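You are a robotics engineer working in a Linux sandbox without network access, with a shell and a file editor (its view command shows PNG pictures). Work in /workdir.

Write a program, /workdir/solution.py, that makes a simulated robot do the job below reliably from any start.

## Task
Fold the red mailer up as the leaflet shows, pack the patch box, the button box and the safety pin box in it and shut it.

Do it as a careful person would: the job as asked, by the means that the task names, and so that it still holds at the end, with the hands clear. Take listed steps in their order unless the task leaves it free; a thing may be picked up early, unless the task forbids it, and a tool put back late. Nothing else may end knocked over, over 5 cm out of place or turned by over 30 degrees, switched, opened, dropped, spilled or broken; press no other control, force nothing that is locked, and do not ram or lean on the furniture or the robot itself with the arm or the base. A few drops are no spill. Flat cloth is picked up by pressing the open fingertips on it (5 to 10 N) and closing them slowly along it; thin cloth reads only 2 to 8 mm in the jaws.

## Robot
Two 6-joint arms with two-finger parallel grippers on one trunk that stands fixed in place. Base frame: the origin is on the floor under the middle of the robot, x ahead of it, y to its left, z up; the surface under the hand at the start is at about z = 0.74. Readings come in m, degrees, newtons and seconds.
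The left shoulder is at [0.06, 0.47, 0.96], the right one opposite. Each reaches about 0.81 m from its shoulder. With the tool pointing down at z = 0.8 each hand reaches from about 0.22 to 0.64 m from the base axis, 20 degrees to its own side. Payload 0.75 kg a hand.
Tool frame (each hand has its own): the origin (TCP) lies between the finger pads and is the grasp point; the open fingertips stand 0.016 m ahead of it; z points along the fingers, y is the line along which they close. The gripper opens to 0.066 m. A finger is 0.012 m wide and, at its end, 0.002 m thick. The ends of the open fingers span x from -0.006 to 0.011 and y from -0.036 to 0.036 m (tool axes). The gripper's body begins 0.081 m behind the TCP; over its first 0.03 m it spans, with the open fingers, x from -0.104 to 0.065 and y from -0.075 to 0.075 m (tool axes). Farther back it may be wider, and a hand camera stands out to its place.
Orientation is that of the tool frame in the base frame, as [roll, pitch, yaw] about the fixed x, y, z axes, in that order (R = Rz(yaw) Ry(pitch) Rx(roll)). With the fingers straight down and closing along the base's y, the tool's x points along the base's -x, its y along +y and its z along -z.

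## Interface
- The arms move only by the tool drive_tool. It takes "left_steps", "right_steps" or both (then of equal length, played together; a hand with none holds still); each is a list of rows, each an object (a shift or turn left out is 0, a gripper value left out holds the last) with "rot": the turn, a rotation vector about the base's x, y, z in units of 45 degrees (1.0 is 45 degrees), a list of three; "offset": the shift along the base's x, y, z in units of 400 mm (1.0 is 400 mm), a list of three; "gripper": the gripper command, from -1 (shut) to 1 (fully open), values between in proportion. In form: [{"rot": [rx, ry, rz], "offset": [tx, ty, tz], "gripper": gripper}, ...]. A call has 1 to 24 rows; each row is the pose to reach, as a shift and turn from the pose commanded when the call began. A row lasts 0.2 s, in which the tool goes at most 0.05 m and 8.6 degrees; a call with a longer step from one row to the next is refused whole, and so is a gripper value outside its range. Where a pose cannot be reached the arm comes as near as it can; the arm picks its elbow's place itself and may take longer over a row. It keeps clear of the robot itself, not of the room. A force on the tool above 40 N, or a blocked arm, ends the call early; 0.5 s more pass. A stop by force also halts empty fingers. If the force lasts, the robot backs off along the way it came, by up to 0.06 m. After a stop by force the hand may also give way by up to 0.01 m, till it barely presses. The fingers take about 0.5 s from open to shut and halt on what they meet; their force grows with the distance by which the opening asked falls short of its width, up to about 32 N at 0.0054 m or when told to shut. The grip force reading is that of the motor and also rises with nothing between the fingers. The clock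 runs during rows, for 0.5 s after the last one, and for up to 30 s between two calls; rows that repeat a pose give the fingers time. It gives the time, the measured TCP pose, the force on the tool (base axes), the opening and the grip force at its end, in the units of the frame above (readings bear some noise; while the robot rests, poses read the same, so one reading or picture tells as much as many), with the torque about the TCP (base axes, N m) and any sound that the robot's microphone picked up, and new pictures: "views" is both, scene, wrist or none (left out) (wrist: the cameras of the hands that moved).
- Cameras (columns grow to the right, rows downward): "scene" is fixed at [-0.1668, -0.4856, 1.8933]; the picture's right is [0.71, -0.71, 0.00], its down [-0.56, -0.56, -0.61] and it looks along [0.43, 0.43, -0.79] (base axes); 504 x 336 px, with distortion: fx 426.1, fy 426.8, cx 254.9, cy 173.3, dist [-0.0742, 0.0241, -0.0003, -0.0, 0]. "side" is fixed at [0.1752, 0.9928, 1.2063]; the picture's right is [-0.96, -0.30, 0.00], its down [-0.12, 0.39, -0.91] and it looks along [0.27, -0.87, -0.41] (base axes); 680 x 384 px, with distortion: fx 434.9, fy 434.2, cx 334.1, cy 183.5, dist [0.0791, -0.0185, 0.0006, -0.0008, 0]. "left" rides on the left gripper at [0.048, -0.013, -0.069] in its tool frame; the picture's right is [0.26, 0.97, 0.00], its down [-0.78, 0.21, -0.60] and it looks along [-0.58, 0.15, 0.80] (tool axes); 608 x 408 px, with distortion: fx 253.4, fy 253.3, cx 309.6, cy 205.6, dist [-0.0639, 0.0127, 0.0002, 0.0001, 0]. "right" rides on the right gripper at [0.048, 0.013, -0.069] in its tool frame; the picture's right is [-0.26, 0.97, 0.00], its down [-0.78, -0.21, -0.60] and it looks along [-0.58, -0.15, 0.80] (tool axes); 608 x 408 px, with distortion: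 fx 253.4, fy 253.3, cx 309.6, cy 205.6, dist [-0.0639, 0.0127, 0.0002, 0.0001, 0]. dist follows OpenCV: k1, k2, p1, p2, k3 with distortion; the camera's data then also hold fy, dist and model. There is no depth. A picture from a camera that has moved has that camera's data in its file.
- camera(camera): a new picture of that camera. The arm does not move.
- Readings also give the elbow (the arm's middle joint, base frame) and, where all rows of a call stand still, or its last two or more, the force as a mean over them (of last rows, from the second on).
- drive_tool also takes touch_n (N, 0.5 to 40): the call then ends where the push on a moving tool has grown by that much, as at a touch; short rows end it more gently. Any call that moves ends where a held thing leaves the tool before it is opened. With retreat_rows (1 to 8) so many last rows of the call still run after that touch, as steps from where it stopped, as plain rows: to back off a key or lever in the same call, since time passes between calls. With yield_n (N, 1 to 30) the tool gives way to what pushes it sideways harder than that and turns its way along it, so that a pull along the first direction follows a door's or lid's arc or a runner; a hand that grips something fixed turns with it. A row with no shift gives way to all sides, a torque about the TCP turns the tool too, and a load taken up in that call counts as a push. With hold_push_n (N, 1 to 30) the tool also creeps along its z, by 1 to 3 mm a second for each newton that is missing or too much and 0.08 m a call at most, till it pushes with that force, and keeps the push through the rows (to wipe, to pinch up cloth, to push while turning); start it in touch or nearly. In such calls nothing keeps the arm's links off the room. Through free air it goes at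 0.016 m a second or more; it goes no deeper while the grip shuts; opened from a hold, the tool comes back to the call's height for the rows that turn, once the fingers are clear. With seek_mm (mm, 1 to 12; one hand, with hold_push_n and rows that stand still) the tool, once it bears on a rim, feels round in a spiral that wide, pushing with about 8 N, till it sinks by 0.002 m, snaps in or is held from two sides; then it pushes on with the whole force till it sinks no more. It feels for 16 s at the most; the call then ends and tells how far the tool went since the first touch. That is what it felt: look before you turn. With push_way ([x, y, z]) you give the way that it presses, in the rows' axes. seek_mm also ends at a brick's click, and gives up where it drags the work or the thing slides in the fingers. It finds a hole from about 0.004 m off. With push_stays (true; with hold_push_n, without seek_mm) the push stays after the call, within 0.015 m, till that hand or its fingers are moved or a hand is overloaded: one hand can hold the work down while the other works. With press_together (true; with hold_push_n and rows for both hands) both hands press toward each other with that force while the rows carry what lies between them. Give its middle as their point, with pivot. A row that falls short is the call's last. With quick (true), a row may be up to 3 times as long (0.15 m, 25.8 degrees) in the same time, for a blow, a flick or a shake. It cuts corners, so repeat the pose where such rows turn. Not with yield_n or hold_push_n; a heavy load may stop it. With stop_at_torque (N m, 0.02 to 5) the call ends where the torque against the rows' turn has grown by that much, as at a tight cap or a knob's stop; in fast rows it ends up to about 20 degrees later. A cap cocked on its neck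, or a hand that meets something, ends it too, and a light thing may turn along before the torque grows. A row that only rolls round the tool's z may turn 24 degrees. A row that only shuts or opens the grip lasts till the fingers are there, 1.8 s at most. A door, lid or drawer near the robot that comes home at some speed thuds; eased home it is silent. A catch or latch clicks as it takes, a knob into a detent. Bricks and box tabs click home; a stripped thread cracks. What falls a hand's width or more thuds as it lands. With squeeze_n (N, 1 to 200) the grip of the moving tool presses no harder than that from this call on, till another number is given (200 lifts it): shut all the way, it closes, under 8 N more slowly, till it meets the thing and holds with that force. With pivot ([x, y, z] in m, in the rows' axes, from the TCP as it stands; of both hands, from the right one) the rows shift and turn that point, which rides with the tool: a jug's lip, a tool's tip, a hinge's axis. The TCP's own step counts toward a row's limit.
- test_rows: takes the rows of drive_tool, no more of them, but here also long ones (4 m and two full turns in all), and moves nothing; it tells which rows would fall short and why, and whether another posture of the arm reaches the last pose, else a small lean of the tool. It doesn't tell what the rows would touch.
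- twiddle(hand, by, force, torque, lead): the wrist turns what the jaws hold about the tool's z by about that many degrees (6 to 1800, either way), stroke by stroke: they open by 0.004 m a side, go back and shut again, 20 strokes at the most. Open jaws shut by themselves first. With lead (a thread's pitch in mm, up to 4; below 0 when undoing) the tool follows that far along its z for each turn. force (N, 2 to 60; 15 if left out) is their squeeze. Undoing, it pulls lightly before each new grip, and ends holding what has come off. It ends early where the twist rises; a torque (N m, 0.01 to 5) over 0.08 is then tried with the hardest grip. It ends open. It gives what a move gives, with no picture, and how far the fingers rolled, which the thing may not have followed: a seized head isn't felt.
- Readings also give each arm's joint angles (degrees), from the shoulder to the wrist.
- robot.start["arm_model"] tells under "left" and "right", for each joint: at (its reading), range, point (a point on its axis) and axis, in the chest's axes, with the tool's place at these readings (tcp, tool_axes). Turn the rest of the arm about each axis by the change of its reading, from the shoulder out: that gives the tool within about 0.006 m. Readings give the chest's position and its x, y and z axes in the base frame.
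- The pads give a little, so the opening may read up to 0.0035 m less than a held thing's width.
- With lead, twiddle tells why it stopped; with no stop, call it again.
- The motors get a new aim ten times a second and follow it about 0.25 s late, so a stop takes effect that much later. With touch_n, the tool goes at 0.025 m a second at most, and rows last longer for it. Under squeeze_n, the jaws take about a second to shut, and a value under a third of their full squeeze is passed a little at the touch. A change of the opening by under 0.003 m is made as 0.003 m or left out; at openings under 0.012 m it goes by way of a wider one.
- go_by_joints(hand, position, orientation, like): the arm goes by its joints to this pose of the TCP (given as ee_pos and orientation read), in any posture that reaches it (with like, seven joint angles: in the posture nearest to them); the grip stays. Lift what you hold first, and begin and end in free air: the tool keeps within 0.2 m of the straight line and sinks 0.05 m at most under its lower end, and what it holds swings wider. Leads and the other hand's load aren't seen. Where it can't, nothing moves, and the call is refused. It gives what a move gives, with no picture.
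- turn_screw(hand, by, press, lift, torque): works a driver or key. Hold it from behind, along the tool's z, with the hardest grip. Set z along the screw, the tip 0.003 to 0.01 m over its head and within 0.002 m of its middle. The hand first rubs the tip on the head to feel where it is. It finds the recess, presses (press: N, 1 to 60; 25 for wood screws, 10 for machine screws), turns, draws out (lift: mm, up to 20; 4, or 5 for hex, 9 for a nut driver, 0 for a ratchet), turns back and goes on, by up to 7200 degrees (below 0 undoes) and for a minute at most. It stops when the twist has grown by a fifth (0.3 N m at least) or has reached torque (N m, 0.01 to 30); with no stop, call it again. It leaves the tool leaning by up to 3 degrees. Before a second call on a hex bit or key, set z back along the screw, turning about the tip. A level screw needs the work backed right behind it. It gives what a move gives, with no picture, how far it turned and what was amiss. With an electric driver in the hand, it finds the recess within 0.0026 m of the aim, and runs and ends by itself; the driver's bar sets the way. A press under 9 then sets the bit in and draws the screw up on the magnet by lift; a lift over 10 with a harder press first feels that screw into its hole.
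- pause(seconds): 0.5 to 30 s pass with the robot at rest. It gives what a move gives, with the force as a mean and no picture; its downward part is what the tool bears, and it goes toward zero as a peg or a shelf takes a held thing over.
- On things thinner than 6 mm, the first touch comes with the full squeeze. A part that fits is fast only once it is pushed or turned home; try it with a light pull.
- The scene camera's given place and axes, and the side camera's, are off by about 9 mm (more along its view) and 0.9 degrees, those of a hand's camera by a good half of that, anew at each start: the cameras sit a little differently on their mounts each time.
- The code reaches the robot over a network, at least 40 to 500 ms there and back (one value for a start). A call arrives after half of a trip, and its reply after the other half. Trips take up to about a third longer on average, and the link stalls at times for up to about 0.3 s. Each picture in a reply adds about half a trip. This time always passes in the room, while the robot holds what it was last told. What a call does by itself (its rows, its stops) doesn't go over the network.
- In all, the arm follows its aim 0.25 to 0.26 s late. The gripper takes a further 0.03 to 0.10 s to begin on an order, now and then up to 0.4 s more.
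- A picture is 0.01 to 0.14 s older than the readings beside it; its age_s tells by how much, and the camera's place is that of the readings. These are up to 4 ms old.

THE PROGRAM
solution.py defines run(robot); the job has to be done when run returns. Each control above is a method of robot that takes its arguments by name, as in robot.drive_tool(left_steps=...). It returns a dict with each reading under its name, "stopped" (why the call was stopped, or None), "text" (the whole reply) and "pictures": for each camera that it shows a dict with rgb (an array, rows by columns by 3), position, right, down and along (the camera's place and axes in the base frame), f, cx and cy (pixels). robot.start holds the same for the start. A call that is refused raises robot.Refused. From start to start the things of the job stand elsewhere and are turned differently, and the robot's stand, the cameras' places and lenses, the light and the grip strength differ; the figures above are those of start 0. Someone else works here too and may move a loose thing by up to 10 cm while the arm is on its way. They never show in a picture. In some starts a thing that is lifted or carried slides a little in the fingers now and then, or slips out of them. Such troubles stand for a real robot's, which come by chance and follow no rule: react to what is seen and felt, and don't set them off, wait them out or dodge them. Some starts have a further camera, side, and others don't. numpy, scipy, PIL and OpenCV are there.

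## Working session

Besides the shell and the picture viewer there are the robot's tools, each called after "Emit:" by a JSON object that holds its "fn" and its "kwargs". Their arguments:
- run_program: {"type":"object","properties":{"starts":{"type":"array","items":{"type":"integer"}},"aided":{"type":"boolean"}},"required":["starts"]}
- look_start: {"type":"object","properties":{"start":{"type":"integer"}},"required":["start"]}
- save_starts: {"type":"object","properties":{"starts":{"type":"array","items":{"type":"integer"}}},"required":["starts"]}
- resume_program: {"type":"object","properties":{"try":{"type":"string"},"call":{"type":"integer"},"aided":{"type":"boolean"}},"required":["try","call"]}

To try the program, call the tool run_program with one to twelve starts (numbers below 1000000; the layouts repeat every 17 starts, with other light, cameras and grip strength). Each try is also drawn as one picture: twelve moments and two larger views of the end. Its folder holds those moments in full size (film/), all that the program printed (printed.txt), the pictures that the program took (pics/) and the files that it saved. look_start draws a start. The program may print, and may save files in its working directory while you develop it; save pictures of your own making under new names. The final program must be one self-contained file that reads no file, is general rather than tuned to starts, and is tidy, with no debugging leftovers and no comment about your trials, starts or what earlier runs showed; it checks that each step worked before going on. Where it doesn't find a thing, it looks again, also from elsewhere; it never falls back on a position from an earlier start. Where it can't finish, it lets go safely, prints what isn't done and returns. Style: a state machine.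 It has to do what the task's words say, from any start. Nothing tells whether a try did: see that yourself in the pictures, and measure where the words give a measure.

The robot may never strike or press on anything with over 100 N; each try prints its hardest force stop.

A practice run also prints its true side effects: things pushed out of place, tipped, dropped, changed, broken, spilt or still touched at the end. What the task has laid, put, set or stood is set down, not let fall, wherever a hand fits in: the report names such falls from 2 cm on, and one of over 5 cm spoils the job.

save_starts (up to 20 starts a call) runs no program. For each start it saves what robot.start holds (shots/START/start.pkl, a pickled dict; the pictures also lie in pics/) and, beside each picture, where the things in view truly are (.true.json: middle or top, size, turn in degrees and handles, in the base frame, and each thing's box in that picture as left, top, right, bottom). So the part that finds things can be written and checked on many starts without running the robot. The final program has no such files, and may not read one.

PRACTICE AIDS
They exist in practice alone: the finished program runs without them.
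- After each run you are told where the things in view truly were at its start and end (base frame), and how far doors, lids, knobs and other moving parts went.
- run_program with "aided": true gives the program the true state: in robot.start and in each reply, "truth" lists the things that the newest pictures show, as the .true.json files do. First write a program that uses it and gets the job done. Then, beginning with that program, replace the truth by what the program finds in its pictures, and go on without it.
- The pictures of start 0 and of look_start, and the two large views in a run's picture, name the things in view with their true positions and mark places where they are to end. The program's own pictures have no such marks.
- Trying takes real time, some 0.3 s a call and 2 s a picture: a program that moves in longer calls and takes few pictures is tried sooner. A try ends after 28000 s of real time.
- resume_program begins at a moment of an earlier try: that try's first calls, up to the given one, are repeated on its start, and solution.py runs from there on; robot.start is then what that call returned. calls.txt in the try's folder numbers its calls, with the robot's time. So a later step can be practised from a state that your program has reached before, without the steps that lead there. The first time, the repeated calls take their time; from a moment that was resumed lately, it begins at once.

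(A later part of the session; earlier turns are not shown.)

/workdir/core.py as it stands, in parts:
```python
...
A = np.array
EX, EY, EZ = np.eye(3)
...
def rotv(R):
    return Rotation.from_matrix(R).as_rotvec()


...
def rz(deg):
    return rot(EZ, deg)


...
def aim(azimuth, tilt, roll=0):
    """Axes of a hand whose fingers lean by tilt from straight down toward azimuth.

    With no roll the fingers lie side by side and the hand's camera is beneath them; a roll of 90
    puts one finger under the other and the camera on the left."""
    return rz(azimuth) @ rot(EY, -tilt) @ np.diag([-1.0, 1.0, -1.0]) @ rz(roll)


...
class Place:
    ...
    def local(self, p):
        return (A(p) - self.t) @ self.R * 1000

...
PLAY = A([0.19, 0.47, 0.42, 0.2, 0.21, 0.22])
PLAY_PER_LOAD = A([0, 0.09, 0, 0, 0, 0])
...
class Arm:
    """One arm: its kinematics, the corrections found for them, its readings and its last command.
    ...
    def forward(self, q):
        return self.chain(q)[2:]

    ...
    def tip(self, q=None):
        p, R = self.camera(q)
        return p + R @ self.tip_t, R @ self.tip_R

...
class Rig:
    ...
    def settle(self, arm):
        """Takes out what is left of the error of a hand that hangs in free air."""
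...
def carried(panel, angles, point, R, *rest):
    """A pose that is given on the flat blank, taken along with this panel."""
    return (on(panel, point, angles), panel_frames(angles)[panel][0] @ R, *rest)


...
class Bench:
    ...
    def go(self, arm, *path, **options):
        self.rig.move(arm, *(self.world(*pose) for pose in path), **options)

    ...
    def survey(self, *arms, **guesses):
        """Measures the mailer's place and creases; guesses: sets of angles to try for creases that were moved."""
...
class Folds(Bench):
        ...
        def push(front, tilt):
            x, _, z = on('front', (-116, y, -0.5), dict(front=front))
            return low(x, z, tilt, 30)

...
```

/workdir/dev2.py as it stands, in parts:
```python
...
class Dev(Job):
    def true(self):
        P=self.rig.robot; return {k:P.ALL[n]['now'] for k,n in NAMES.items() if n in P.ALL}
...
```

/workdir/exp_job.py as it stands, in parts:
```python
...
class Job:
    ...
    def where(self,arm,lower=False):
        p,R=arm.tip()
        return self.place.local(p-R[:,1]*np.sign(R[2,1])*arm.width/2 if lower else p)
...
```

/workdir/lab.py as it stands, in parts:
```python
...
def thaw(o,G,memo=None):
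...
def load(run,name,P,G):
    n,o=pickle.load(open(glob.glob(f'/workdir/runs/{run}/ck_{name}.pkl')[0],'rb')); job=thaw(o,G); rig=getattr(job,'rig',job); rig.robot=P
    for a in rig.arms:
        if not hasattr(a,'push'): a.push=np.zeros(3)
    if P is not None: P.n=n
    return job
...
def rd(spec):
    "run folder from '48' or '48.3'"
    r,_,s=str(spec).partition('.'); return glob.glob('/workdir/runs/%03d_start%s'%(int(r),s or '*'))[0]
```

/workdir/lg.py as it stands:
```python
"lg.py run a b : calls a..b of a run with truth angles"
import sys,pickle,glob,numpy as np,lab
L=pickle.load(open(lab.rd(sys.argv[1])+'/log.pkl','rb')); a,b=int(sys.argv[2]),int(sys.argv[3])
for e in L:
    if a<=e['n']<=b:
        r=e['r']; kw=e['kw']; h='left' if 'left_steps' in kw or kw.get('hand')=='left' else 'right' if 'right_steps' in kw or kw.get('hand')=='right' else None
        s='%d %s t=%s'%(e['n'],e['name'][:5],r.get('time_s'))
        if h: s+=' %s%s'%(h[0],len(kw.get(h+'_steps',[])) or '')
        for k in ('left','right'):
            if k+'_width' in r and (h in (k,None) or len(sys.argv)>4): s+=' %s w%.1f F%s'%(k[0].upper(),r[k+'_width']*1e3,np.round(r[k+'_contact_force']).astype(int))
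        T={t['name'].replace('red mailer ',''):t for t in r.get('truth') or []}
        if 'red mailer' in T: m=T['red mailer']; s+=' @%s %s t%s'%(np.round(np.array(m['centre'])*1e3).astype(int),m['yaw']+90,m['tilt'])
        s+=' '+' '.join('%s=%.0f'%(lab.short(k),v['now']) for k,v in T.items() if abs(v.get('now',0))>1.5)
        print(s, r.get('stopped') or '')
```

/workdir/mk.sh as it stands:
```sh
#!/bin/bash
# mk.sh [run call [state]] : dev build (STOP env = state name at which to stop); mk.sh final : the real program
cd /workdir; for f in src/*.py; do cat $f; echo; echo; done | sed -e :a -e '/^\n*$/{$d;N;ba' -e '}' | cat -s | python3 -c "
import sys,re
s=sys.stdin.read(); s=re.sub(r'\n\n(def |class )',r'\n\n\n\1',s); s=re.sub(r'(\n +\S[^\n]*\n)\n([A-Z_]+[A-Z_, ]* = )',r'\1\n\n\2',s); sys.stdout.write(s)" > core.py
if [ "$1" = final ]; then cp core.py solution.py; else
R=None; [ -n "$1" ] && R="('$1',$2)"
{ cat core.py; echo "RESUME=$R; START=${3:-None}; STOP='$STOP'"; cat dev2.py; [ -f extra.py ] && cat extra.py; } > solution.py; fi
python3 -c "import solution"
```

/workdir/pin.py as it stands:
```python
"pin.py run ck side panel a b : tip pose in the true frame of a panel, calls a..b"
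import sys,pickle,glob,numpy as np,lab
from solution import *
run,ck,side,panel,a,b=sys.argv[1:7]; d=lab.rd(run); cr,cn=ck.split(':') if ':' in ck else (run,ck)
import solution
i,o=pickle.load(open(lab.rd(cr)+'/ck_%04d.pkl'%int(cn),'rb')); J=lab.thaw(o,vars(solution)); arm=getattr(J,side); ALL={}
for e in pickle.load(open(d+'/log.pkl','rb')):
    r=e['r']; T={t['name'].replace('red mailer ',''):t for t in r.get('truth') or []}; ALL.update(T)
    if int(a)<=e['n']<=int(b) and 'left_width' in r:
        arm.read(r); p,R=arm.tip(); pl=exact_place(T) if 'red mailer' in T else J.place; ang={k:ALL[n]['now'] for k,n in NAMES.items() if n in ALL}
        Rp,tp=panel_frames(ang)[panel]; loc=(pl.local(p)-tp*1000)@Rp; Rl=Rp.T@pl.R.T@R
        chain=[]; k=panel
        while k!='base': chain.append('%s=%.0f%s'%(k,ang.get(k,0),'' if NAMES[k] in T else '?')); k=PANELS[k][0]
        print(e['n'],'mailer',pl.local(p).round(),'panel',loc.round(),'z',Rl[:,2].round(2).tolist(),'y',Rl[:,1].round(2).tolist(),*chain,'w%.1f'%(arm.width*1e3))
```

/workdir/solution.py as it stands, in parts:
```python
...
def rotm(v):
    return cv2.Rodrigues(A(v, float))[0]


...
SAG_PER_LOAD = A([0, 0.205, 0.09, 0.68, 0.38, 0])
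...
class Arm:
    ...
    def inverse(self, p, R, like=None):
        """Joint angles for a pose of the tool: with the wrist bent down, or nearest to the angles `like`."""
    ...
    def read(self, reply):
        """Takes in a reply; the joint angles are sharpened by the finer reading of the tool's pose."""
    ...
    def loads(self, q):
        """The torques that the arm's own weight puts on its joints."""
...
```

```bash
cd /workdir; cat > o.sh <<'E'
#!/bin/bash
# o.sh run [from-pattern] : the logs of a run without the routine lines
for d in runs/$(printf %03d $1)_*; do echo "=== $d"; sed -n "/${2:-.}/,\$p" $d/out.txt | grep -v '^    pat' | grep -v 'width [0-9.]*$' | cut -c1-${3:-170}; done
E
chmod +x o.sh; ./o.sh 49 'set the safety'
```

```text
=== runs/049_start10
[102] t=140 #4 set the safety pin box aside
[122] t=171 #5 slide the blank
   [127] survey (0.422 0.262 5) err 1.6 5.5 -0.2 h534/633 v0.8 
   [137] survey (0.441 0.170 28) err 4.7 2.9 -0.0 h506/634 v1.0 
   [142] survey (0.441 0.170 28) err 4.2 3.8 -0.1 h503/625 v0.8 
   [152] survey (0.443 0.168 29) err 4.9 3.3 0.0 h506/634 v1.0 
   [157] survey (0.443 0.168 29) err 4.6 4.0 -0.0 h505/627 v0.8 
   [167] survey (0.444 0.164 29) err 5.0 3.4 -0.1 h502/635 v1.0 
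[167] t=234 #6 measure the blank
   sights [4, 12, 13] fingers [12, 12] miss 2.65 (0.444 0.164 29) err 0.7 6.8 -0.4 [ 0.3 -0.1  0.2 -2.6 -0.9 -1.6] [-1.5 -0.1 -0.1  5.3  0.8  1.3]
[211] t=284 #7 lift the wing
   [222] survey (0.444 0.165 29) err 1.0 5.5 0.1 h291/437 v1.4 
[233] t=324 #8 fold the back wall
   [251] survey (0.436 0.162 32) err 1.5 5.5 -0.5 h395/628 v0.9 back=84/86 lid=12/7
[251] t=383 #9 lift the front edge
   [255] survey (0.436 0.162 32) err 2.3 4.5 -0.3 h315/502 v1.2 back=84/86 lid=11/9
[266] t=412 #10 fold the front wall
   [278] survey (0.440 0.162 32) err 4.8 4.9 -1.6 h573/834 v0.9 front=90/89 back=84/86 lid=11/9 rbe=-6/-12
[278] t=451 #11 shift the tray
   [289] survey (0.376 0.003 1) err 0.9 7.6 -0.2 h531/791 v1.0 front=87/88 back=84/84 lid=10/10
[289] t=473 #12 fold the left front ear
   [304] survey (0.376 0.002 0) err 0.2 4.6 -0.0 h424/803 v1.1 front=81/80 back=83/84 lid=11/10 lfe=92/91
[304] t=506 #13 fold the left back ear
   [313] survey (0.376 0.001 0) err 1.2 5.6 -0.0 h483/852 v0.9 front=80/80 back=79/79 lid=10/11 lbe=91/90
[313] t=529 #14 fold the right front ear
   [328] survey (0.377 0.002 0) err 0.1 4.1 -0.2 h360/770 v1.1 front=81/80 back=79/79 lid=11/11 rfe=94/91
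[328] t=564 #15 fold the right back ear
   [337] survey (0.377 0.002 0) err 0.4 3.6 -0.3 h384/849 v1.0 front=81/80 back=77/76 lid=11/11 rbe=94/92
[337] t=587 #16 lean the lid back
   [347] survey (0.376 0.002 0) err -0.4 4.6 -1.3 h461/840 v0.9 front=80/80 back=85/85 lid=-11/-11
[347] t=607 #17 right the front wall
   [355] survey (0.375 0.002 -1) err 0.6 3.6 -0.0 h367/842 v1.1 front=90/90 back=85/85 lid=-12/-11
Gave up: dev stop. Not done: lift the right edge, raise the right wall, roll the right wall, lock the right wall, lift the left edge, raise the left wall, roll the left w
real time 697 s
=== runs/049_start13
[106] t=152 #4 set the safety pin box aside
   FAILED set the safety pin box aside 
[116] t=170 #4 set the safety pin box aside
[138] t=205 #5 slide the blank
   [143] survey (0.425 0.293 13) err -4.2 3.4 0.3 h521/631 v0.7 
   [151] survey (0.444 0.192 32) err -2.0 4.0 0.2 h480/638 v0.9 
   [156] survey (0.444 0.192 32) err -2.1 4.1 0.2 h489/635 v0.8 
   [166] survey (0.448 0.182 32) err -2.5 3.9 0.4 h480/638 v0.9 
   [171] survey (0.448 0.182 32) err -2.3 4.1 0.4 h487/631 v0.8 
   [179] survey (0.448 0.173 31) err -2.3 3.9 0.3 h485/641 v0.9 
   [184] survey (0.448 0.173 31) err -2.3 4.2 0.3 h493/634 v0.8 
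   [194] survey (0.449 0.173 31) err -2.5 4.0 0.3 h487/638 v0.9 
   FAILED slide the blank 
[194] t=288 #5 slide the blank
   [199] survey (0.449 0.173 31) err -2.3 4.2 0.3 h483/632 v0.8 
   [208] survey (0.449 0.173 31) err -2.8 4.0 0.3 h494/642 v0.9 
   [213] survey (0.449 0.173 31) err -2.6 4.4 0.3 h486/632 v0.8 
   [223] survey (0.450 0.173 31) err -2.4 4.0 0.4 h496/641 v0.9 
   [228] survey (0.450 0.173 31) err -2.4 4.1 0.4 h486/632 v0.8 
   [238] survey (0.445 0.163 30) err -2.5 4.0 0.2 h513/641 v0.9 
[238] t=351 #6 measure the blank
   sights [4, 12, 13] fingers [12, 13] miss 0.64 (0.445 0.163 30) err 0.7 5.3 0.3 [-0.3  0.1 -0.2 -0.9  1.8  0.9] [ 0.2 -0.  -0.6  1.7 -0.9  3.2]
[282] t=405 #7 lift the wing
   [293] survey (0.445 0.162 29) err 0.8 5.7 0.5 h356/444 v0.9 
[304] t=447 #8 fold the back wall
   [320] survey (0.436 0.160 32) err 0.6 5.0 0.3 h414/626 v0.9 back=83/84 lid=10/10
[320] t=510 #9 lift the front edge
   [324] survey (0.436 0.160 32) err 0.5 5.0 0.3 h369/509 v1.0 back=83/84 lid=11/10
   [331] width 51.2 !!
   FAILED lift the front edge back=84 lid=10 lbe=-11 rbe=-11
[334] t=540 #9 lift the front edge
   [338] survey (0.436 0.160 32) err 0.8 5.0 0.4 h376/510 v1.0 back=82/84 lid=11/10
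   [346] width 51.5 !!
   FAILED lift the front edge back=84 lid=10 lbe=-11 rbe=-11
[349] t=568 #9 lift the front edge
   [353] survey (0.436 0.160 32) err 1.0 5.4 0.2 h378/507 v1.0 back=82/84 lid=11/10
   [358] width 52.9 !!
   FAILED lift the front edge back=83 lid=10 lbe=-11 rbe=-11
[361] t=593 #9 lift the front edge
   [365] survey (0.437 0.161 32) err 0.7 5.3 0.2 h374/512 v1.0 back=82/83 lid=11/10
   [372] width 51.0 !!
   FAILED lift the front edge back=83 lid=10 lbe=-11 rbe=-11
Gave up: could not lift the front edge. Not done: lift the front edge, fold the front wall, shift the tray, fold the left front ear, fold the left back ear, fold the righ
real time 666 s
=== runs/049_start2
Gave up: the button box is out of reach. Not done: set the button box aside, set the patch box aside, set the safety pin box aside, slide the blank, measure the blank, li
real time 91 s
=== runs/049_start3
[113] t=159 #4 set the safety pin box aside
[134] t=192 #5 slide the blank
   [139] survey (0.415 0.360 7) err -2.7 -0.7 -0.5 h510/642 v0.8 
   [148] survey (0.435 0.209 37) err -3.2 1.3 -0.1 h541/651 v1.0 
   [153] survey (0.435 0.209 37) err -2.8 1.3 -0.1 h505/645 v0.8 
   [160] survey (0.438 0.193 37) err -3.4 1.4 -0.3 h543/656 v1.0 
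   [165] survey (0.438 0.193 37) err -2.8 1.2 -0.3 h505/645 v0.8 
   [172] survey (0.438 0.192 37) err -3.5 1.3 -0.3 h542/657 v1.0 
   [177] survey (0.438 0.192 37) err -3.3 1.3 -0.3 h505/644 v0.8 
   [187] survey (0.436 0.185 35) err -3.6 1.4 -0.3 h549/654 v1.0 
[187] t=272 #6 measure the blank
   sights [4, 12, 13] fingers [12, 12] miss 0.44 (0.436 0.185 35) err -2.7 1.1 -0.3 [ 0.5 -0.1  0.2 -0.7 -0.1  0.1] [-0.3 -0.   0.2  0.3  1.4  1. ]
[231] t=325 #7 lift the wing
   [242] survey (0.436 0.185 35) err -2.6 1.3 -0.3 h360/454 v0.9 
[251] t=365 #8 fold the back wall
   [266] survey (0.432 0.184 36) err -3.6 1.3 -0.2 h413/638 v0.9 back=86/0 lid=10/11
[266] t=422 #9 lift the front edge
   [270] survey (0.431 0.183 36) err -2.5 0.1 -0.4 h343/501 v1.4 back=87/86 lid=10/11
   [276] width 51.4 !!
   FAILED lift the front edge back=86 lid=11 lbe=-12 rbe=-12
[279] t=450 #9 lift the front edge
   [283] survey (0.433 0.184 35) err -2.4 0.6 -0.3 h345/497 v1.4 back=86/86 lid=10/11
   [291] width 51.0 !!
   FAILED lift the front edge back=85 lid=11 lbe=-12 rbe=-12
[294] t=479 #9 lift the front edge
   [298] survey (0.434 0.185 35) err -2.7 0.3 -0.4 h352/496 v1.4 back=86/85 lid=10/11
   [304] width 51.7 !!
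   FAILED lift the front edge back=85 lid=11 lbe=-12 rbe=-12
[307] t=505 #9 lift the front edge
   [311] survey (0.434 0.185 35) err -2.6 0.1 -0.4 h353/501 v1.4 back=86/85 lid=10/11
   [316] width 51.2 !!
   FAILED lift the front edge back=85 lid=11 lbe=-12 rbe=-12
Gave up: could not lift the front edge. Not done: lift the front edge, fold the front wall, shift the tray, fold the left front ear, fold the left back ear, fold the righ
real time 573 s
```

```bash
cd /workdir; python3 pin.py 49.13 320 left base 325 333; python3 lg.py 49.13 325 333 | cut -c1-150;  python3 pin.py 49.3 266 left base 271 278;  python3 lg.py 49.3 271 278 | cut -c1-150; python3 pin.py 49.10 251 left base 256 264; python3 lg.py 49.10 256 264 | cut -c1-150
```

```text
325 mailer [-100.   45.    6.] panel [-100.   45.    6.] z [0.03, -0.0, -1.0] y [1.0, 0.01, 0.03] w63.6
326 mailer [-103.   45.    6.] panel [-103.   45.    6.] z [0.03, 0.0, -1.0] y [1.0, -0.0, 0.03] w63.6
327 mailer [-102.   44.    7.] panel [-102.   44.    7.] z [0.04, -0.0, -1.0] y [1.0, 0.01, 0.04] w63.6
328 mailer [-103.   47.    1.] panel [-103.   47.    1.] z [0.04, 0.0, -1.0] y [1.0, 0.0, 0.04] w65.5
329 mailer [-100.   47.    1.] panel [-100.   47.    1.] z [0.03, 0.0, -1.0] y [1.0, 0.0, 0.03] w60.8
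330 mailer [-97.  48.  17.] panel [-97.  48.  17.] z [-0.53, 0.02, -0.85] y [0.85, 0.0, -0.53] w51.5
331 mailer [-96.  48.  17.] panel [-96.  48.  17.] z [-0.53, 0.02, -0.85] y [0.85, 0.01, -0.53] w51.2
332 mailer [-97.  49.  10.] panel [-97.  49.  10.] z [-0.26, 0.01, -0.97] y [0.97, 0.0, -0.26] w52.1
333 mailer [-92.  44.  43.] panel [-92.  44.  43.] z [-0.26, 0.0, -0.97] y [0.97, 0.01, -0.26] w66.1
325 drive t=516.4 l7 L w63.6 F[1 0 1] @[436 160 742] 32.0 t0 rbe=-11 back=84 
326 drive t=517.6 l3 L w63.6 F[-2  3  1] @[436 160 742] 32.0 t0 rbe=-11 back=84 
327 drive t=519.0 l3 L w63.6 F[ 2 -3 -2] @[436 160 742] 32.0 t0 rbe=-11 back=84 
328 drive t=521.4 l6 L w65.5 F[-3 -2 16] @[436 160 742] 32.0 t0 rbe=-11 back=84 
329 drive t=523.2 l6 L w60.8 F[-4 -1 19] @[436 160 742] 32.0 t0 rbe=-11 back=84 
330 drive t=526.6 l14 L w51.5 F[-5  0  6] @[436 160 742] 32.0 t0 rbe=-11 back=84 
331 pause t=534.3 L w51.2 F[-4 -1  6] R w66.1 F[ 1  1 21] @[436 160 742] 32.0 t0 rbe=-11 back=84 
332 drive t=535.9 l5 L w52.1 F[ 2 -2 -1] @[436 160 742] 32.0 t0 rbe=-11 back=84 
333 drive t=537.8 l6 L w66.1 F[ 0  0 -2] @[436 160 742] 32.0 t0 rbe=-11 back=84 
271 mailer [-103.   41.    8.] panel [-103.   41.    8.] z [0.03, -0.0, -1.0] y [1.0, -0.01, 0.03] w65.9
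272 mailer [-104.   41.    7.] panel [-104.   41.    7.] z [0.04, -0.0, -1.0] y [1.0, -0.01, 0.04] w65.9
273 mailer [-104.   41.    2.] panel [-104.   41.    2.] z [0.04, -0.0, -1.0] y [1.0, -0.01, 0.04] w65.9
274 mailer [-102.   41.    2.] panel [-102.   41.    2.] z [0.04, -0.0, -1.0] y [1.0, -0.01, 0.04] w62.2
275 mailer [-97.  45.  18.] panel [-97.  45.  18.] z [-0.53, 0.02, -0.85] y [0.85, -0.0, -0.53] w51.7
276 mailer [-97.  45.  18.] panel [-97.  45.  18.] z [-0.53, 0.02, -0.85] y [0.85, -0.0, -0.53] w51.4
277 mailer [-100.   45.   10.] panel [-100.   45.   10.] z [-0.26, 0.01, -0.97] y [0.97, -0.0, -0.26] w52.1
278 mailer [-95.  40.  44.] panel [-95.  40.  44.] z [-0.26, -0.0, -0.97] y [0.97, 0.0, -0.26] w65.9
271 drive t=428.5 l7 L w65.9 F[1 0 0] @[431 183 742] 36.0 t0 rbe=-12 back=86 
272 drive t=429.8 l3 L w65.9 F[-2  2  2] @[431 183 742] 36.0 t0 rbe=-12 back=86 
273 drive t=431.7 l6 L w65.9 F[ 1 -2 22] @[431 183 742] 36.0 t0 rbe=-12 back=86 
274 drive t=433.5 l6 L w62.2 F[-2 -3 24] @[431 183 742] 36.0 t0 rbe=-12 back=86 
275 drive t=437.0 l14 L w51.7 F[-4 -1  5] @[432 184 742] 36.0 t0 rbe=-12 back=86 
276 pause t=444.6 L w51.4 F[-4  0  5] R w65.9 F[-1  1 22] @[432 184 742] 36.0 t0 rbe=-12 back=86 
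277 drive t=446.3 l5 L w52.1 F[ 3 -2  0] @[432 184 742] 36.0 t0 rbe=-12 back=86 
278 drive t=448.1 l6 L w65.9 F[-1  0 -3] @[433 184 742] 35.0 t0 rbe=-12 back=86 lid=11 
256 mailer [-99.  46.   6.] panel [-99.  46.   6.] z [0.03, 0.0, -1.0] y [1.0, -0.0, 0.03] w66.0
257 mailer [-101.   45.    8.] panel [-101.   45.    8.] z [0.04, -0.0, -1.0] y [1.0, -0.0, 0.04] w66.0
258 mailer [-99.  43.   8.] panel [-99.  43.   8.] z [0.03, -0.0, -1.0] y [1.0, -0.0, 0.03] w66.0
259 mailer [-99.  44.   8.] panel [-99.  44.   8.] z [0.03, 0.0, -1.0] y [1.0, -0.01, 0.03] w66.0
260 mailer [-99.  45.   6.] panel [-99.  45.   6.] z [0.03, -0.01, -1.0] y [1.0, 0.0, 0.03] w65.9
261 mailer [-97.  45.   6.] panel [-97.  45.   6.] z [0.04, -0.01, -1.0] y [1.0, 0.0, 0.04] w61.5
262 mailer [-88.  44.  31.] panel [-88.  44.  31.] z [-0.52, -0.01, -0.85] y [0.85, -0.0, -0.52] w61.2
263 mailer [-88.  44.  31.] panel [-88.  44.  31.] z [-0.53, -0.01, -0.85] y [0.85, -0.0, -0.53] w61.2
264 mailer [-97.  44.  20.] panel [-97.  44.  20.] z [-0.26, -0.01, -0.97] y [0.97, -0.01, -0.26] w55.5
256 drive t=388.8 l7 L w66.0 F[ 1 -1  3] @[436 162 742] 32.0 t0 rbe=-12 back=86 
257 drive t=390.0 l3 L w66.0 F[-1  0 -2] @[436 162 742] 32.0 t0 rbe=-12 back=86 
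258 drive t=391.1 l3 L w66.0 F[-2  2  0] @[436 162 742] 32.0 t0 rbe=-12 back=86 
259 drive t=392.3 l3 L w66.0 F[ 2 -3 -2] @[436 162 742] 32.0 t0 rbe=-12 back=86 
260 drive t=394.1 l6 L w65.9 F[-1 -2 27] @[436 162 742] 32.0 t0 rbe=-12 back=86 
261 drive t=395.8 l6 L w61.5 F[-7  5 22] @[436 162 742] 32.0 t0 rbe=-12 back=86 
262 drive t=399.2 l14 L w61.2 F[-6  5 22] @[436 162 742] 32.0 t0 front=33 rbe=-12 back=86 
263 pause t=406.8 L w61.2 F[-5  4 23] R w66.0 F[ 3  3 23] @[436 162 742] 32.0 t0 front=34 rbe=-12 back=86 
264 drive t=408.4 l5 L w55.5 F[ 1 -3  6] @[437 162 742] 31.0 t0 front=17 rbe=-12 back=86 
```

```bash
cd /workdir; cat > extra.py <<'E'
def lv(self,press,squeeze,angles,gap=0.5,tilt=1.9):
    arm=self.left; P=self.rig.robot; panel='front'; edge=(-132,40); n=A([-1.,0,0]); R,z=aim(360,tilt,90),2.05
    def at(gap, up=0, bend=0, force=0, grip=66): return carried(panel, {panel: bend}, A([*edge, z + up]) + n * (gap - 33), R, grip, -EZ * force)
    def st(): 
        p,Rr=arm.tip(); l=self.place.local(p); F=arm.force@self.place.R
        return 'w%.1f a%.0f X%.1f z%.1f F%.0f,%.0f'%(arm.width*1e3,self.true()['front'],l[0],l[2],F[0],F[2])
    self.go(arm, at(3, 20), at(3, 5), step=0.015); self.rig.settle(arm)
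    self.go(arm, at(3), at(3, force=press), step=0.005); o=[st()]
    self.go(arm, *[at(gap, force=press, grip=52)] * 4, squeeze_n=squeeze); o.append(st())
    for a in angles: self.go(arm, at(gap,0,a,press,52),turn=3); o.append(st())
    print('N%d S%d g%.1f:'%(press,squeeze,gap),' | '.join(o))
    self.go(arm,at(gap,0,2,press/2,52)); self.go(arm, at(3, 0, 0, 2), at(3, 4), at(3, 20),squeeze_n=200)
def work(self,i):
    self.go(self.left,((-102,40,72),aim(0,1.9,90),66)); self.survey(self.left)
    for N,S in ((15,16),(15,10),(22,16),(22,10),(27,20)): lv(self,N,S,(4,8,13))
    lv(self,22,16,(4,8,13,20,27,34))
Dev.work=work
E
./mk.sh 49.13 320
```

```text
(no output)
```

Emit:
{"fn": "resume_program", "kwargs": {"try": "049_start13", "call": 320, "aided": true}}

```text
start 13: the program ran to its end; ended at 616 s after 68 calls; force stops 0; side effects: kit box right roll is still touched; kit box right inner is still touched; picture: runs/050_start13/film.png
truly, at the start (base frame, m): red mailer middle [0.425, 0.293, 0.741], turned -77.0 degrees; patch box middle [0.415, -0.044, 0.748], turned -91.0 degrees; red mailer inside top [0.429, 0.294, 0.743], turned -77.0 degrees; button box middle [0.345, -0.085, 0.748], turned -82.0 degrees; safety pin box middle [0.497, -0.052, 0.748], turned -58.0 degrees; red mailer right inner wall middle [0.474, 0.084, 0.741], turned to 0.0 degrees (shut 90.0, open 0.0); red mailer right front ear middle [0.362, 0.153, 0.741], turned to -0.0 degrees (shut 90.0, open 0.0); red mailer right wall top middle [0.465, 0.123, 0.741], turned to 0.0 degrees (shut 90.0, open 0.0); red mailer right outer wall middle [0.456, 0.161, 0.741], turned to -0.0 degrees (shut 90.0, open 0.0); red mailer front wall middle [0.333, 0.271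, 0.741], turned to 0.0 degrees (shut 90.0, open 0.0); red mailer left front ear middle [0.306, 0.389, 0.741], turned to -0.0 degrees (shut 90.0, open 0.0); red mailer right back ear middle [0.545, 0.196, 0.741], turned to 0.0 degrees (shut 90.0, open 0.0); red mailer left outer wall middle [0.394, 0.424, 0.741], turned to -0.0 degrees (shut 90.0, open 0.0); red mailer back wall middle [0.518, 0.315, 0.741], turned to -0.0 degrees (shut 90.0, open 0.0); red mailer left wall top middle [0.385, 0.463, 0.741], turned to 0.0 degrees (shut 90.0, open 0.0); red mailer left back ear middle [0.489, 0.433, 0.741], turned to 0.0 degrees (shut 90.0, open 0.0)
truly, at the end (base frame, m): red mailer middle [0.436, 0.16, 0.742], turned -58.0 degrees; patch box middle [0.537, -0.207, 0.748], turned 0.0 degrees; red mailer inside top [0.44, 0.163, 0.743], turned -58.0 degrees; button box middle [0.509, -0.281, 0.748], turned 0.0 degrees; safety pin box middle [0.499, -0.343, 0.748], turned 0.0 degrees; red mailer right inner wall middle [0.55, -0.021, 0.741], turned to 0.2 degrees (shut 90.0, open 0.0); red mailer right wall top middle [0.529, 0.012, 0.741], turned to -0.1 degrees (shut 90.0, open 0.0); red mailer front wall middle [0.355, 0.11, 0.742], turned to -0.0 degrees (shut 90.0, open 0.0); red mailer right outer wall middle [0.508, 0.046, 0.742], turned to -0.0 degrees (shut 90.0, open 0.0); red mailer left front ear middle [0.292, 0.214, 0.742], turned to 0.7 degrees (shut 90.0, open 0.0); red mailer right front ear middle [0.421, 0.008, 0.742], turned to 1.2 degrees (shut 90.0, open 0.0); red mailer right back ear middle [0.558, 0.094, 0.776], turned to -11.3 degrees (shut 90.0, open 0.0); red mailer left outer wall middle [0.365, 0.275, 0.742], turned to 0.1 degrees (shut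 90.0, open 0.0); red mailer right lid wing middle [0.552, 0.098, 0.871], turned to 0.2 degrees (shut 90.0, open 0.0); red mailer back wall middle [0.49, 0.194, 0.778], turned to 83.1 degrees (shut 90.0, open 0.0); red mailer left wall top middle [0.343, 0.309, 0.742], turned to -0.1 degrees (shut 90.0, open 0.0)
truly, parts that move: red mailer right inner wall turns from 90 (shut) to 0 (open) degrees: 0 at the start, 0 to 1.5 on the way, 0.2 at the end; red mailer right front ear turns from 90 (shut) to 0 (open) degrees: -0 at the start, -0 to 1.4 on the way, 1.2 at the end; red mailer right wall top turns from 90 (shut) to 0 (open) degrees: 0 at the start, -0.2 to 2.1 on the way, -0.1 at the end; red mailer right outer wall turns from 90 (shut) to 0 (open) degrees: -0 at the start, -3 to 0.9 on the way, -0 at the end; red mailer front wall turns from 90 (shut) to 0 (open) degrees: 0 at the start, 0 to 4.3 on the way, -0 at the end; red mailer left front ear turns from 90 (shut) to 0 (open) degrees: -0 at the start, -0 to 0.7 on the way, 0.7 at the end; red mailer right back ear turns from 90 (shut) to 0 (open) degrees: 0 at the start, -25.1 to 0.6 on the way, -11.3 at the end; red mailer left outer wall turns from 90 (shut) to 0 (open) degrees: -0 at the start, -0.4 to 0.6 on the way, 0.1 at the end
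```

```bash
cd /workdir; cat runs/050*/out.txt
```

```text
   [324] survey (0.436 0.160 32) err 0.8 5.1 0.3 h370/509 v1.0 back=83/84 lid=11/10
N15 S16 g0.5: w63.8 a0 X-103.1 z1.0 F0,19 | w60.5 a0 X-101.4 z1.3 F-4,19 | w54.6 a4 X-103.7 z4.8 F-3,6 | w51.5 a0 X-99.8 z5.1 F-1,12 | w51.5 a0 X-99.1 z7.4 F-0,10
N15 S10 g0.5: w65.8 a0 X-102.0 z1.0 F0,17 | w61.9 a0 X-99.8 z1.3 F-3,18 | w59.1 a4 X-101.1 z4.5 F-3,5 | w51.8 a0 X-98.9 z5.2 F-1,15 | w52.1 a0 X-98.7 z7.7 F-1,12
N22 S16 g0.5: w66.1 a0 X-103.6 z1.2 F-0,24 | w60.2 a0 X-101.1 z1.3 F-3,24 | w51.5 a0 X-100.5 z3.5 F-2,4 | w51.2 a0 X-99.8 z5.0 F-2,20 | w51.0 a0 X-99.4 z7.4 F-1,19
N22 S10 g0.5: w65.8 a0 X-101.0 z1.1 F-2,26 | w63.3 a0 X-99.8 z0.9 F-1,27 | w51.8 a1 X-99.1 z4.3 F1,1 | w51.5 a0 X-99.7 z5.0 F-1,21 | w51.2 a0 X-99.2 z7.5 F-2,17
N27 S20 g0.5: w65.8 a0 X-102.5 z1.0 F-1,28 | w61.6 a0 X-100.8 z1.1 F-0,26 | w51.8 a0 X-101.9 z3.7 F-2,12 | w51.5 a0 X-101.4 z5.1 F-1,21 | w51.0 a0 X-101.1 z7.3 F-2,22
N22 S16 g0.5: w65.8 a0 X-101.9 z1.0 F1,22 | w62.2 a0 X-100.6 z1.0 F-3,20 | w55.2 a4 X-103.5 z4.8 F-3,7 | w51.5 a0 X-99.8 z5.0 F-1,19 | w51.0 a0 X-99.4 z7.2 F-2,18 | w51.0 a0 X-98.7 z10.5 F-1,13 | w50.7 a0 X-97.4 z13.8 F-2,12 | w50.7 a0 X-95.6 z16.5 F-3,10
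real time 145 s
```

```bash
cd /workdir; cat > cq.py <<'E'
"cq.py run ck side a b : command minus joint readings per call"
import sys,pickle,glob,numpy as np,lab,solution
from solution import *
run,ck,side,a,b=sys.argv[1:6]; cr,cn=ck.split(':') if ':' in ck else (run,ck)
J=lab.thaw(pickle.load(open(lab.rd(cr)+'/ck_%04d.pkl'%int(cn),'rb'))[1],vars(solution)); arm=getattr(J,side); cmd=arm.command; np.set_printoptions(precision=2); last=arm.q
for e in pickle.load(open(lab.rd(run)+'/log.pkl','rb')):
    kw=e['kw']
    if e['n']<=int(cn): continue
    if kw.get('hand')==side: cmd=A(kw['position']),Rotation.from_euler('xyz',kw['orientation'],degrees=True).as_matrix()
    if side+'_steps' in kw: r=kw[side+'_steps'][-1]; cmd=cmd[0]+A(r['offset'])*.4,rotm(A(r['rot'])*np.pi/4)@cmd[1]
    if side+'_width' in e['r']:
        arm.read(e['r']); q=arm.q
        if int(a)<=e['n']<=int(b): print(e['n'],'cmd-q',arm.inverse(*cmd,q)-q-(-SAG_PER_LOAD*arm.loads(q)),'dq',q-last,'F',arm.force.round(),'w%.1f'%(arm.width*1e3))
        last=q
E
python3 cq.py 50 49.13:320 left 345 365
```

```text
345 cmd-q [ 0.09 -0.89 -0.53  0.06  0.51 -0.13] dq [ 1.47 -2.56 -0.28 -2.88  2.28  3.53] F [ 0.  1. -2.] w66.1
346 cmd-q [ 0.09  1.16  0.12 -0.44  0.2   0.48] dq [ 0.    2.08  0.29 -0.   -2.18 -0.03] F [ 1. -2.  2.] w66.1
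347 cmd-q [-0.19  0.85 -0.3   0.1   0.13  0.01] dq [-0.1   0.4  -0.42 -0.78  0.49  0.73] F [-3.  3.  1.] w66.1
348 cmd-q [-0.09 -0.99  0.23  0.38  0.   -0.26] dq [-0.1  -0.4   0.31  0.36 -0.29 -0.43] F [ 2. -3. -2.] w66.1
349 cmd-q [ 0.13  0.98 -0.58  0.03  0.44 -0.15] dq [ 0.16  0.19 -0.03  0.52 -0.02 -0.11] F [-2.  3.  0.] w66.1
350 cmd-q [-0.05  2.92  1.19  0.54  0.04 -0.58] dq [ 0.18  0.6   0.   -0.48 -0.66  0.93] F [ 2. -3. 24.] w66.1
351 cmd-q [-0.35  3.04  0.98  0.33  0.18 -0.27] dq [-0.42 -0.09  0.15  0.21 -0.11 -1.08] F [ 1. -7. 24.] w60.2
352 cmd-q [-0.29  0.91 -0.13  0.26  0.58  0.21] dq [-2.1  -0.19 -0.21  5.6   1.1  -6.63] F [-0. -4.  4.] w51.5
353 cmd-q [-0.24  2.97 -0.27  0.36  0.13 -0.16] dq [-2.09  0.18 -0.5   5.11  1.97 -5.41] F [-4.  3. 20.] w51.2
354 cmd-q [-0.27  2.71 -0.04  0.26 -0.12 -0.31] dq [-2.5   0.67 -1.25  6.03  2.72 -6.42] F [-4.  4. 19.] w51.0
355 cmd-q [ 0.21  0.09  0.23 -0.2  -0.48  0.09] dq [  5.48  -0.92   2.02 -13.98  -4.67  15.42] F [-0.  2.  8.] w51.8
356 cmd-q [-0.24 -1.1  -0.26  0.34  0.28 -0.6 ] dq [ 1.8  -2.31 -0.63 -2.87  1.9   3.48] F [ 0.  0. -2.] w66.1
357 cmd-q [-0.07  1.07  0.64 -0.16 -0.5   0.15] dq [-0.17  1.96  0.04  0.   -1.72 -0.16] F [ 0. -1.  1.] w66.1
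358 cmd-q [-0.21  1.03  0.61 -0.02 -0.38 -0.03] dq [-0.25  0.04  0.26 -0.14 -0.41  0.18] F [ 1. -1.  2.] w66.1
359 cmd-q [-0.14  3.03  1.16  0.18  0.06  0.03] dq [-0.06  0.54  0.38 -0.18 -1.09  0.  ] F [ 1. -4. 26.] w65.8
360 cmd-q [-0.38  3.06  1.03  0.38  0.19 -0.53] dq [-0.1  -0.    0.07 -0.2  -0.1  -0.22] F [ 2. -4. 27.] w63.3
361 cmd-q [-0.08  0.96 -0.01  0.11  0.1  -0.3 ] dq [-2.34 -0.22 -0.5   6.2   1.88 -6.37] F [-1.  2.  1.] w51.8
362 cmd-q [-0.36  2.93 -0.16  0.43  0.41 -0.45] dq [-1.75  0.27 -0.49  4.89  1.22 -5.63] F [-4.  5. 21.] w51.5
363 cmd-q [-0.22  2.64  0.13 -0.05 -0.11 -0.03] dq [-2.67  0.7  -1.3   6.41  2.99 -6.99] F [-4.  2. 17.] w51.2
364 cmd-q [ 0.2   0.08  0.26 -0.1  -0.23  0.09] dq [  5.54  -0.98   2.16 -14.21  -4.91  15.69] F [ 2. -2.  6.] w51.8
365 cmd-q [-0.11 -1.03 -0.12  0.27  0.18 -0.5 ] dq [ 1.66 -2.39 -0.74 -2.7   2.25  3.4 ] F [ 1. -1. -2.] w65.8
```

```bash
cd /workdir; cat > tq.py <<'E'
import sys,pickle,lab,numpy as np
from core import *
for run,a,b,yaw in (('49.10',259,264,32),('49.13',327,331,32),('49.3',272,276,36),('43',0,0,30)):
    L=pickle.load(open(lab.rd(run)+'/log.pkl','rb'))
    if not a:
        ns=[e['n'] for e in L if e['kw'].get('squeeze_n')==16]; a,b=ns[0]-2,ns[0]+3
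    print(run)
    for e in L:
        r=e['r']
        if a<=e['n']<=b: print('  ',e['n'],'F',(A(r['left_contact_force'])@rz(yaw)).round(),'T',(A(r['left_wrist_torque'])@rz(yaw)*100).round(),'w%.1f'%(r['left_width']*1e3),'grip',r['left_grip_force'])
E
python3 tq.py; grep -n "sights" runs/043*/out.txt; python3 - <<'E'
import pickle,lab,solution,numpy as np
from solution import *
np.set_printoptions(precision=2)
for r,n in (('49.10',251),('49.13',320),('49.3',266),('44',334)):
    J=lab.thaw(pickle.load(open(lab.rd(r)+'/ck_%04d.pkl'%n,'rb'))[1],vars(solution))
    for a in J.rig.arms:
        F=A(a.finger_fits); print(r,a.side,'t',np.median(F[:,:3],0)*1e3,'rot',np.degrees(np.median(F[:,3:],0)),'sd',np.degrees(F[:,3:].std(0)),'lens',np.degrees(rotv(a.lens_R@a.lens_given[0].T)))
E
```

```text
49.10
   259 F [ 0. -4. -2.] T [-2.  4.  1.] w66.0 grip 0.1
   260 F [-2. -1. 27.] T [ 37. -94.  12.] w65.9 grip 0.1
   261 F [-3.  8. 22.] T [  9. -84.  13.] w61.5 grip 15.4
   262 F [-2.  7. 22.] T [ 22. -90.   2.] w61.2 grip 14.9
   263 F [-2.  6. 23.] T [ 18. -86.   1.] w61.2 grip 14.6
   264 F [-1. -3.  6.] T [ 18. -23.  -3.] w55.5 grip 9.8
49.13
   327 F [ 0. -3. -2.] T [0. 2. 0.] w63.6 grip 0.1
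   328 F [-4. -1. 16.] T [  2. -46.   3.] w65.5 grip 0.0
   329 F [-4.  2. 19.] T [  5. -80.  15.] w60.8 grip 14.0
   330 F [-5.  3.  6.] T [-4. -8.  3.] w51.5 grip 0.2
   331 F [-4.  2.  6.] T [ 3. -5.  1.] w51.2 grip 0.0
49.3
   272 F [-1.  3.  2.] T [10.  2.  2.] w65.9 grip 0.1
   273 F [-0. -3. 22.] T [ 26. -76.   8.] w65.9 grip 0.3
   274 F [-3. -2. 24.] T [  27. -105.   17.] w62.2 grip 15.3
   275 F [-4.  1.  5.] T [-10.  -9.   2.] w51.7 grip 0.0
   276 F [-3.  3.  5.] T [-2. -3.  4.] w51.4 grip 0.2
43
   244 F [-0.  1.  1.] T [11.  2.  3.] w63.6 grip 0.0
   245 F [ 1. -2. 22.] T [ 23. -71.   4.] w63.6 grip 0.4
   246 F [-4.  5. 16.] T [ -4. -66.  14.] w61.6 grip 15.8
   247 F [-4.  3. 16.] T [ -1. -70.  -2.] w60.3 grip 15.3
   248 F [-4.  4. 17.] T [  4. -63.   0.] w60.3 grip 15.4
   249 F [-1. -3.  4.] T [14. -7.  3.] w54.6 grip 6.9
2:   sights [2, 7, 5] fingers [6, 5] miss 1.50 (0.361 0.286 16) err 2.4 1.9 0.0 [ 0.  -0.1  0.1 -0.6 -0.7  0.2] [-0.7 -0.   0.   2.4 -0.5  1.4]
23:   sights [4, 11, 13] fingers [10, 13] miss 0.46 (0.440 0.166 27) err 2.1 -0.3 -0.1 [ 0.3  0.1 -0.1 -0.6 -0.7  0.3] [-0.9 -0.1  0.1  2.5 -0.3  1.3]
49.10 left t [ -3.58 -16.71  89.36] rot [ 0.53 -0.36  0.43] sd [0.06 0.06 0.01] lens [-0.18 -0.56  0.01]
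49.10 right t [  5.73 -14.16  90.83] rot [-0.06  0.22  0.23] sd [0.04 0.03 0.01] lens [ 0.05 -0.08  0.09]
49.13 left t [  1.26 -14.75  86.1 ] rot [-0.13 -0.41  0.21] sd [0.04 0.07 0.01] lens [-0.02  0.01 -0.02]
49.13 right t [ -3.65 -19.22  87.86] rot [-0.2   0.08  0.22] sd [0.04 0.05 0.02] lens [0.05 0.1  0.04]
49.3 left t [  0.04 -15.71 100.9 ] rot [-0.5  -0.19 -0.29] sd [0.1  0.04 0.01] lens [-0.12  0.42 -0.02]
49.3 right t [ -2.81 -18.86  86.81] rot [ 0.38 -0.24 -0.2 ] sd [0.06 0.05 0.02] lens [-0.34 -0.61  0.  ]
44 left t [ -4.13 -13.4   97.67] rot [ 0.11 -0.11  0.16] sd [0.04 0.02 0.02] lens [-0.   -0.5  -0.06]
44 right t [ -0.95 -10.79  95.08] rot [ 0.11  0.08 -0.11] sd [0.03 0.03 0.02] lens [ 0.05 -0.46  0.02]
```

```bash
cd /workdir; cat > extra.py <<'E'
FIRM=[0]
def lead(self, q):
    change = q - self.aim
    moves = abs(change) > 0.04
    self.trim = np.where(moves & (change * self.way < 0), 0, self.trim)
    self.way = np.where(moves, np.sign(change), self.way)
    if FIRM[0] and self.push[2]<-8: self.way[1]=1
    self.aim = np.where(moves, q, self.aim)
    load = self.loads(q)
    return self.forward(q + (PLAY + PLAY_PER_LOAD * abs(load)) * self.way - SAG_PER_LOAD * load + self.trim)
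Arm.lead=lead
def lv(self,press,squeeze,angles,tilt=1.9,firm=0,gap=0.5):
    FIRM[0]=firm
    arm=self.left; P=self.rig.robot; panel='front'; edge=(-132,40); n=A([-1.,0,0]); R,z=aim(360,tilt,90),2.05
    def at(gap, up=0, bend=0, force=0, grip=66): return carried(panel, {panel: bend}, A([*edge, z + up]) + n * (gap - 33), R, grip, -EZ * force)
    def st(): 
        p,Rr=arm.tip(); l=self.place.local(p); F=arm.force@self.place.R; T=A(P.log[-1]['r']['left_wrist_torque'])@self.place.R; y=self.place.R.T@Rr[:,1]
        return 'w%.1f a%.0f t%.1f X%.1f F%.0f,%.0f T%.0f'%(arm.width*1e3,self.true()['front'],math.degrees(y[2]),l[0],F[0],F[2],T[1]*100)
    self.go(arm, at(3, 20), at(3, 5), step=0.015); self.rig.settle(arm)
    self.go(arm, at(3), at(3, force=press), step=0.005); o=[st()]
    self.go(arm, *[at(gap, force=press, grip=52)] * 4, squeeze_n=squeeze); o.append(st())
    for a in angles:
        self.go(arm, at(gap,0,a,press,52),turn=3); o.append(st())
        if arm.width<.053: break
    print('N%d S%d t%.1f f%d g%.1f:'%(press,squeeze,tilt,firm,gap),' | '.join(o))
    self.go(arm,at(gap,0,2,press/2,52)); self.go(arm, at(3, 0, 0, 2), at(3, 4), at(3, 20),squeeze_n=200)
def work(self,i):
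    self.go(self.left,((-102,40,72),aim(0,1.9,90),66)); self.survey(self.left)
    for N,S,t,f,g in ((15,16,1.9,1,.5),(15,16,2.7,1,.5),(15,16,3.5,1,.5),(15,16,2.7,0,.5),(20,16,2.7,1,.5),(15,10,2.7,1,.5),(15,16,2.7,1,-2.5),(15,16,2.7,0,-2.5)): lv(self,N,S,(4,8,13),t,f,g)
Dev.work=work
E
./mk.sh 49.13 320
```

```text
(no output)
```

Emit:
{"fn": "resume_program", "kwargs": {"try": "049_start13", "call": 320, "aided": true}}

```text
start 13: the program ran to its end; ended at 578 s after 45 calls; force stops 1, the hardest at 40 N; side effects: kit box front is still touched; kit box right roll is still touched; picture: runs/051_start13/film.png
truly, at the start (base frame, m): red mailer middle [0.425, 0.293, 0.741], turned -77.0 degrees; patch box middle [0.415, -0.044, 0.748], turned -91.0 degrees; red mailer inside top [0.429, 0.294, 0.743], turned -77.0 degrees; button box middle [0.345, -0.085, 0.748], turned -82.0 degrees; safety pin box middle [0.497, -0.052, 0.748], turned -58.0 degrees; red mailer right inner wall middle [0.474, 0.084, 0.741], turned to 0.0 degrees (shut 90.0, open 0.0); red mailer right front ear middle [0.362, 0.153, 0.741], turned to -0.0 degrees (shut 90.0, open 0.0); red mailer right wall top middle [0.465, 0.123, 0.741], turned to 0.0 degrees (shut 90.0, open 0.0); red mailer right outer wall middle [0.456, 0.161, 0.741], turned to -0.0 degrees (shut 90.0, open 0.0); red mailer front wall middle [0.333, 0.271, 0.741], turned to 0.0 degrees (shut 90.0, open 0.0); red mailer left front ear middle [0.306, 0.389, 0.741], turned to -0.0 degrees (shut 90.0, open 0.0); red mailer right back ear middle [0.545, 0.196, 0.741], turned to 0.0 degrees (shut 90.0, open 0.0); red mailer left outer wall middle [0.394, 0.424, 0.741], turned to -0.0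 degrees (shut 90.0, open 0.0); red mailer back wall middle [0.518, 0.315, 0.741], turned to -0.0 degrees (shut 90.0, open 0.0); red mailer left wall top middle [0.385, 0.463, 0.741], turned to 0.0 degrees (shut 90.0, open 0.0); red mailer left back ear middle [0.489, 0.433, 0.741], turned to 0.0 degrees (shut 90.0, open 0.0)
truly, at the end (base frame, m): red mailer middle [0.435, 0.16, 0.742], turned -58.0 degrees; patch box middle [0.537, -0.207, 0.748], turned 0.0 degrees; red mailer inside top [0.438, 0.162, 0.743], turned -58.0 degrees; button box middle [0.509, -0.281, 0.748], turned 0.0 degrees; safety pin box middle [0.499, -0.343, 0.748], turned 0.0 degrees; red mailer right inner wall middle [0.55, -0.021, 0.741], turned to 0.2 degrees (shut 90.0, open 0.0); red mailer front wall middle [0.355, 0.109, 0.741], turned to 0.0 degrees (shut 90.0, open 0.0); red mailer right wall top middle [0.529, 0.012, 0.742], turned to -0.2 degrees (shut 90.0, open 0.0); red mailer right outer wall middle [0.507, 0.046, 0.742], turned to 0.0 degrees (shut 90.0, open 0.0); red mailer left front ear middle [0.291, 0.212, 0.742], turned to 0.7 degrees (shut 90.0, open 0.0); red mailer right front ear middle [0.42, 0.007, 0.742], turned to 1.2 degrees (shut 90.0, open 0.0); red mailer right back ear middle [0.557, 0.094, 0.776], turned to -11.3 degrees (shut 90.0, open 0.0); red mailer left outer wall middle [0.363, 0.274, 0.742], turned to 0.1 degrees (shut 90.0, open 0.0); red mailer right lid wing middle [0.551, 0.098, 0.871], turned to 0.2 degrees (shut 90.0, open 0.0); red mailer back wall middle [0.489, 0.194, 0.778], turned to 83.2 degrees (shut 90.0, open 0.0); red mailer left wall top middle [0.342, 0.308, 0.742], turned to -0.1 degrees (shut 90.0, open 0.0)
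truly, parts that move: red mailer right inner wall turns from 90 (shut) to 0 (open) degrees: 0 at the start, 0 to 0.2 on the way, 0.2 at the end; red mailer right front ear turns from 90 (shut) to 0 (open) degrees: -0 at the start, -0 to 1.3 on the way, 1.2 at the end; red mailer right wall top turns from 90 (shut) to 0 (open) degrees: 0 at the start, -0.2 to 0 on the way, -0.2 at the end; red mailer right outer wall turns from 90 (shut) to 0 (open) degrees: -0 at the start, -0.1 to -0 on the way, 0 at the end; red mailer front wall turns from 90 (shut) to 0 (open) degrees: 0 at the start, 0 to 8.1 on the way, 0 at the end; red mailer left front ear turns from 90 (shut) to 0 (open) degrees: -0 at the start, -0 to 0.7 on the way, 0.7 at the end; red mailer right back ear turns from 90 (shut) to 0 (open) degrees: 0 at the start, -11.4 to 0 on the way, -11.3 at the end; red mailer left outer wall turns from 90 (shut) to 0 (open) degrees: -0 at the start, -0 to 0.1 on the way, 0.1 at the end
```

```bash
cd /workdir; cat runs/051*/out.txt
```

```text
   [324] survey (0.436 0.160 32) err 0.7 5.1 0.3 h375/510 v1.0 back=83/84 lid=11/10
N15 S16 t1.9 f1 g0.5: w65.5 a0 t2.2 X-102.5 F-3,20 T-60 | w61.0 a0 t2.1 X-100.8 F-3,19 T-84 | w61.0 a4 t-1.6 X-100.8 F-2,16 T-78 | w61.0 a8 t-6.0 X-100.3 F-2,14 T-70 | w52.1 a0 t-10.8 X-98.7 F-0,8 T-29
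N15 S16 t2.7 f1 g0.5: w65.5 a0 t2.5 X-100.5 F1,19 T63 | w58.5 a0 t2.4 X-103.5 F-4,20 T-23 | w58.5 a3 t-1.2 X-103.3 F-5,20 T-98 | w52.1 a0 t-5.2 X-101.6 F-2,14 T-33
N15 S16 t3.5 f1 g0.5: w65.2 a0 t3.3 X-102.3 F2,21 T66 | w53.5 a0 t2.7 X-107.6 F-6,20 T15 | w51.2 a0 t-0.7 X-106.5 F-6,19 T-48
N15 S16 t2.7 f0 g0.5: w65.5 a-0 t2.6 X-103.9 F1,16 T53 | w58.8 a0 t2.4 X-105.4 F-5,23 T-52 | w60.8 a0 t-1.4 X-100.6 F-1,-0 T1 | w52.4 a0 t-5.2 X-98.6 F-0,-0 T-8
   [364] stopped: stopped in row 4 (left hand): the force on the tool passed its limit at 40 N (the readings are from after the stop); the commanded pose is n
Traceback (most recent call last):
  File "/workdir/lab.py", line 58, in main
    try: body(P)
         ~~~~^^^
  File "solution.py", line 1927, in body
    job,i=lab.load2(*RESUME,P,globals()); job.holds={k:(globals()[v[0]],v[1][-2::-1]) if isinstance(v[0],str) else v for k,v in job.holds.items()}; job.work(i if START is None else START)
                                                                                                                                                    ~~~~~~~~^^^^^^^^^^^^^^^^^^^^^^^^^^^^^^^
  File "solution.py", line 1966, in work
    for N,S,t,f,g in ((15,16,1.9,1,.5),(15,16,2.7,1,.5),(15,16,3.5,1,.5),(15,16,2.7,0,.5),(20,16,2.7,1,.5),(15,10,2.7,1,.5),(15,16,2.7,1,-2.5),(15,16,2.7,0,-2.5)): lv(self,N,S,(4,8,13),t,f,g)
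                                                                                                                                                                    ~~^^^^^^^^^^^^^^^^^^^^^^^^^
  File "solution.py", line 1960, in lv
    self.go(arm, at(gap,0,a,press,52),turn=3); o.append(st())
    ~~~~~~~^^^^^^^^^^^^^^^^^^^^^^^^^^^^^^^^^^
  File "solution.py", line 1028, in go
    self.rig.move(arm, *(self.world(*pose) for pose in path), **options)
    ~~~~~~~~~~~~~^^^^^^^^^^^^^^^^^^^^^^^^^^^^^^^^^^^^^^^^^^^^^^^^^^^^^^^
  File "solution.py", line 907, in move
    raise Stopped(arm, reply['stopped'] or f'the {arm.side} hand fell short')
<run_path>.Stopped: stopped in row 4 (left hand): the force on the tool passed its limit at 40 N (the readings are from after the stop); the commanded pose is now the measured one
real time 85 s
```

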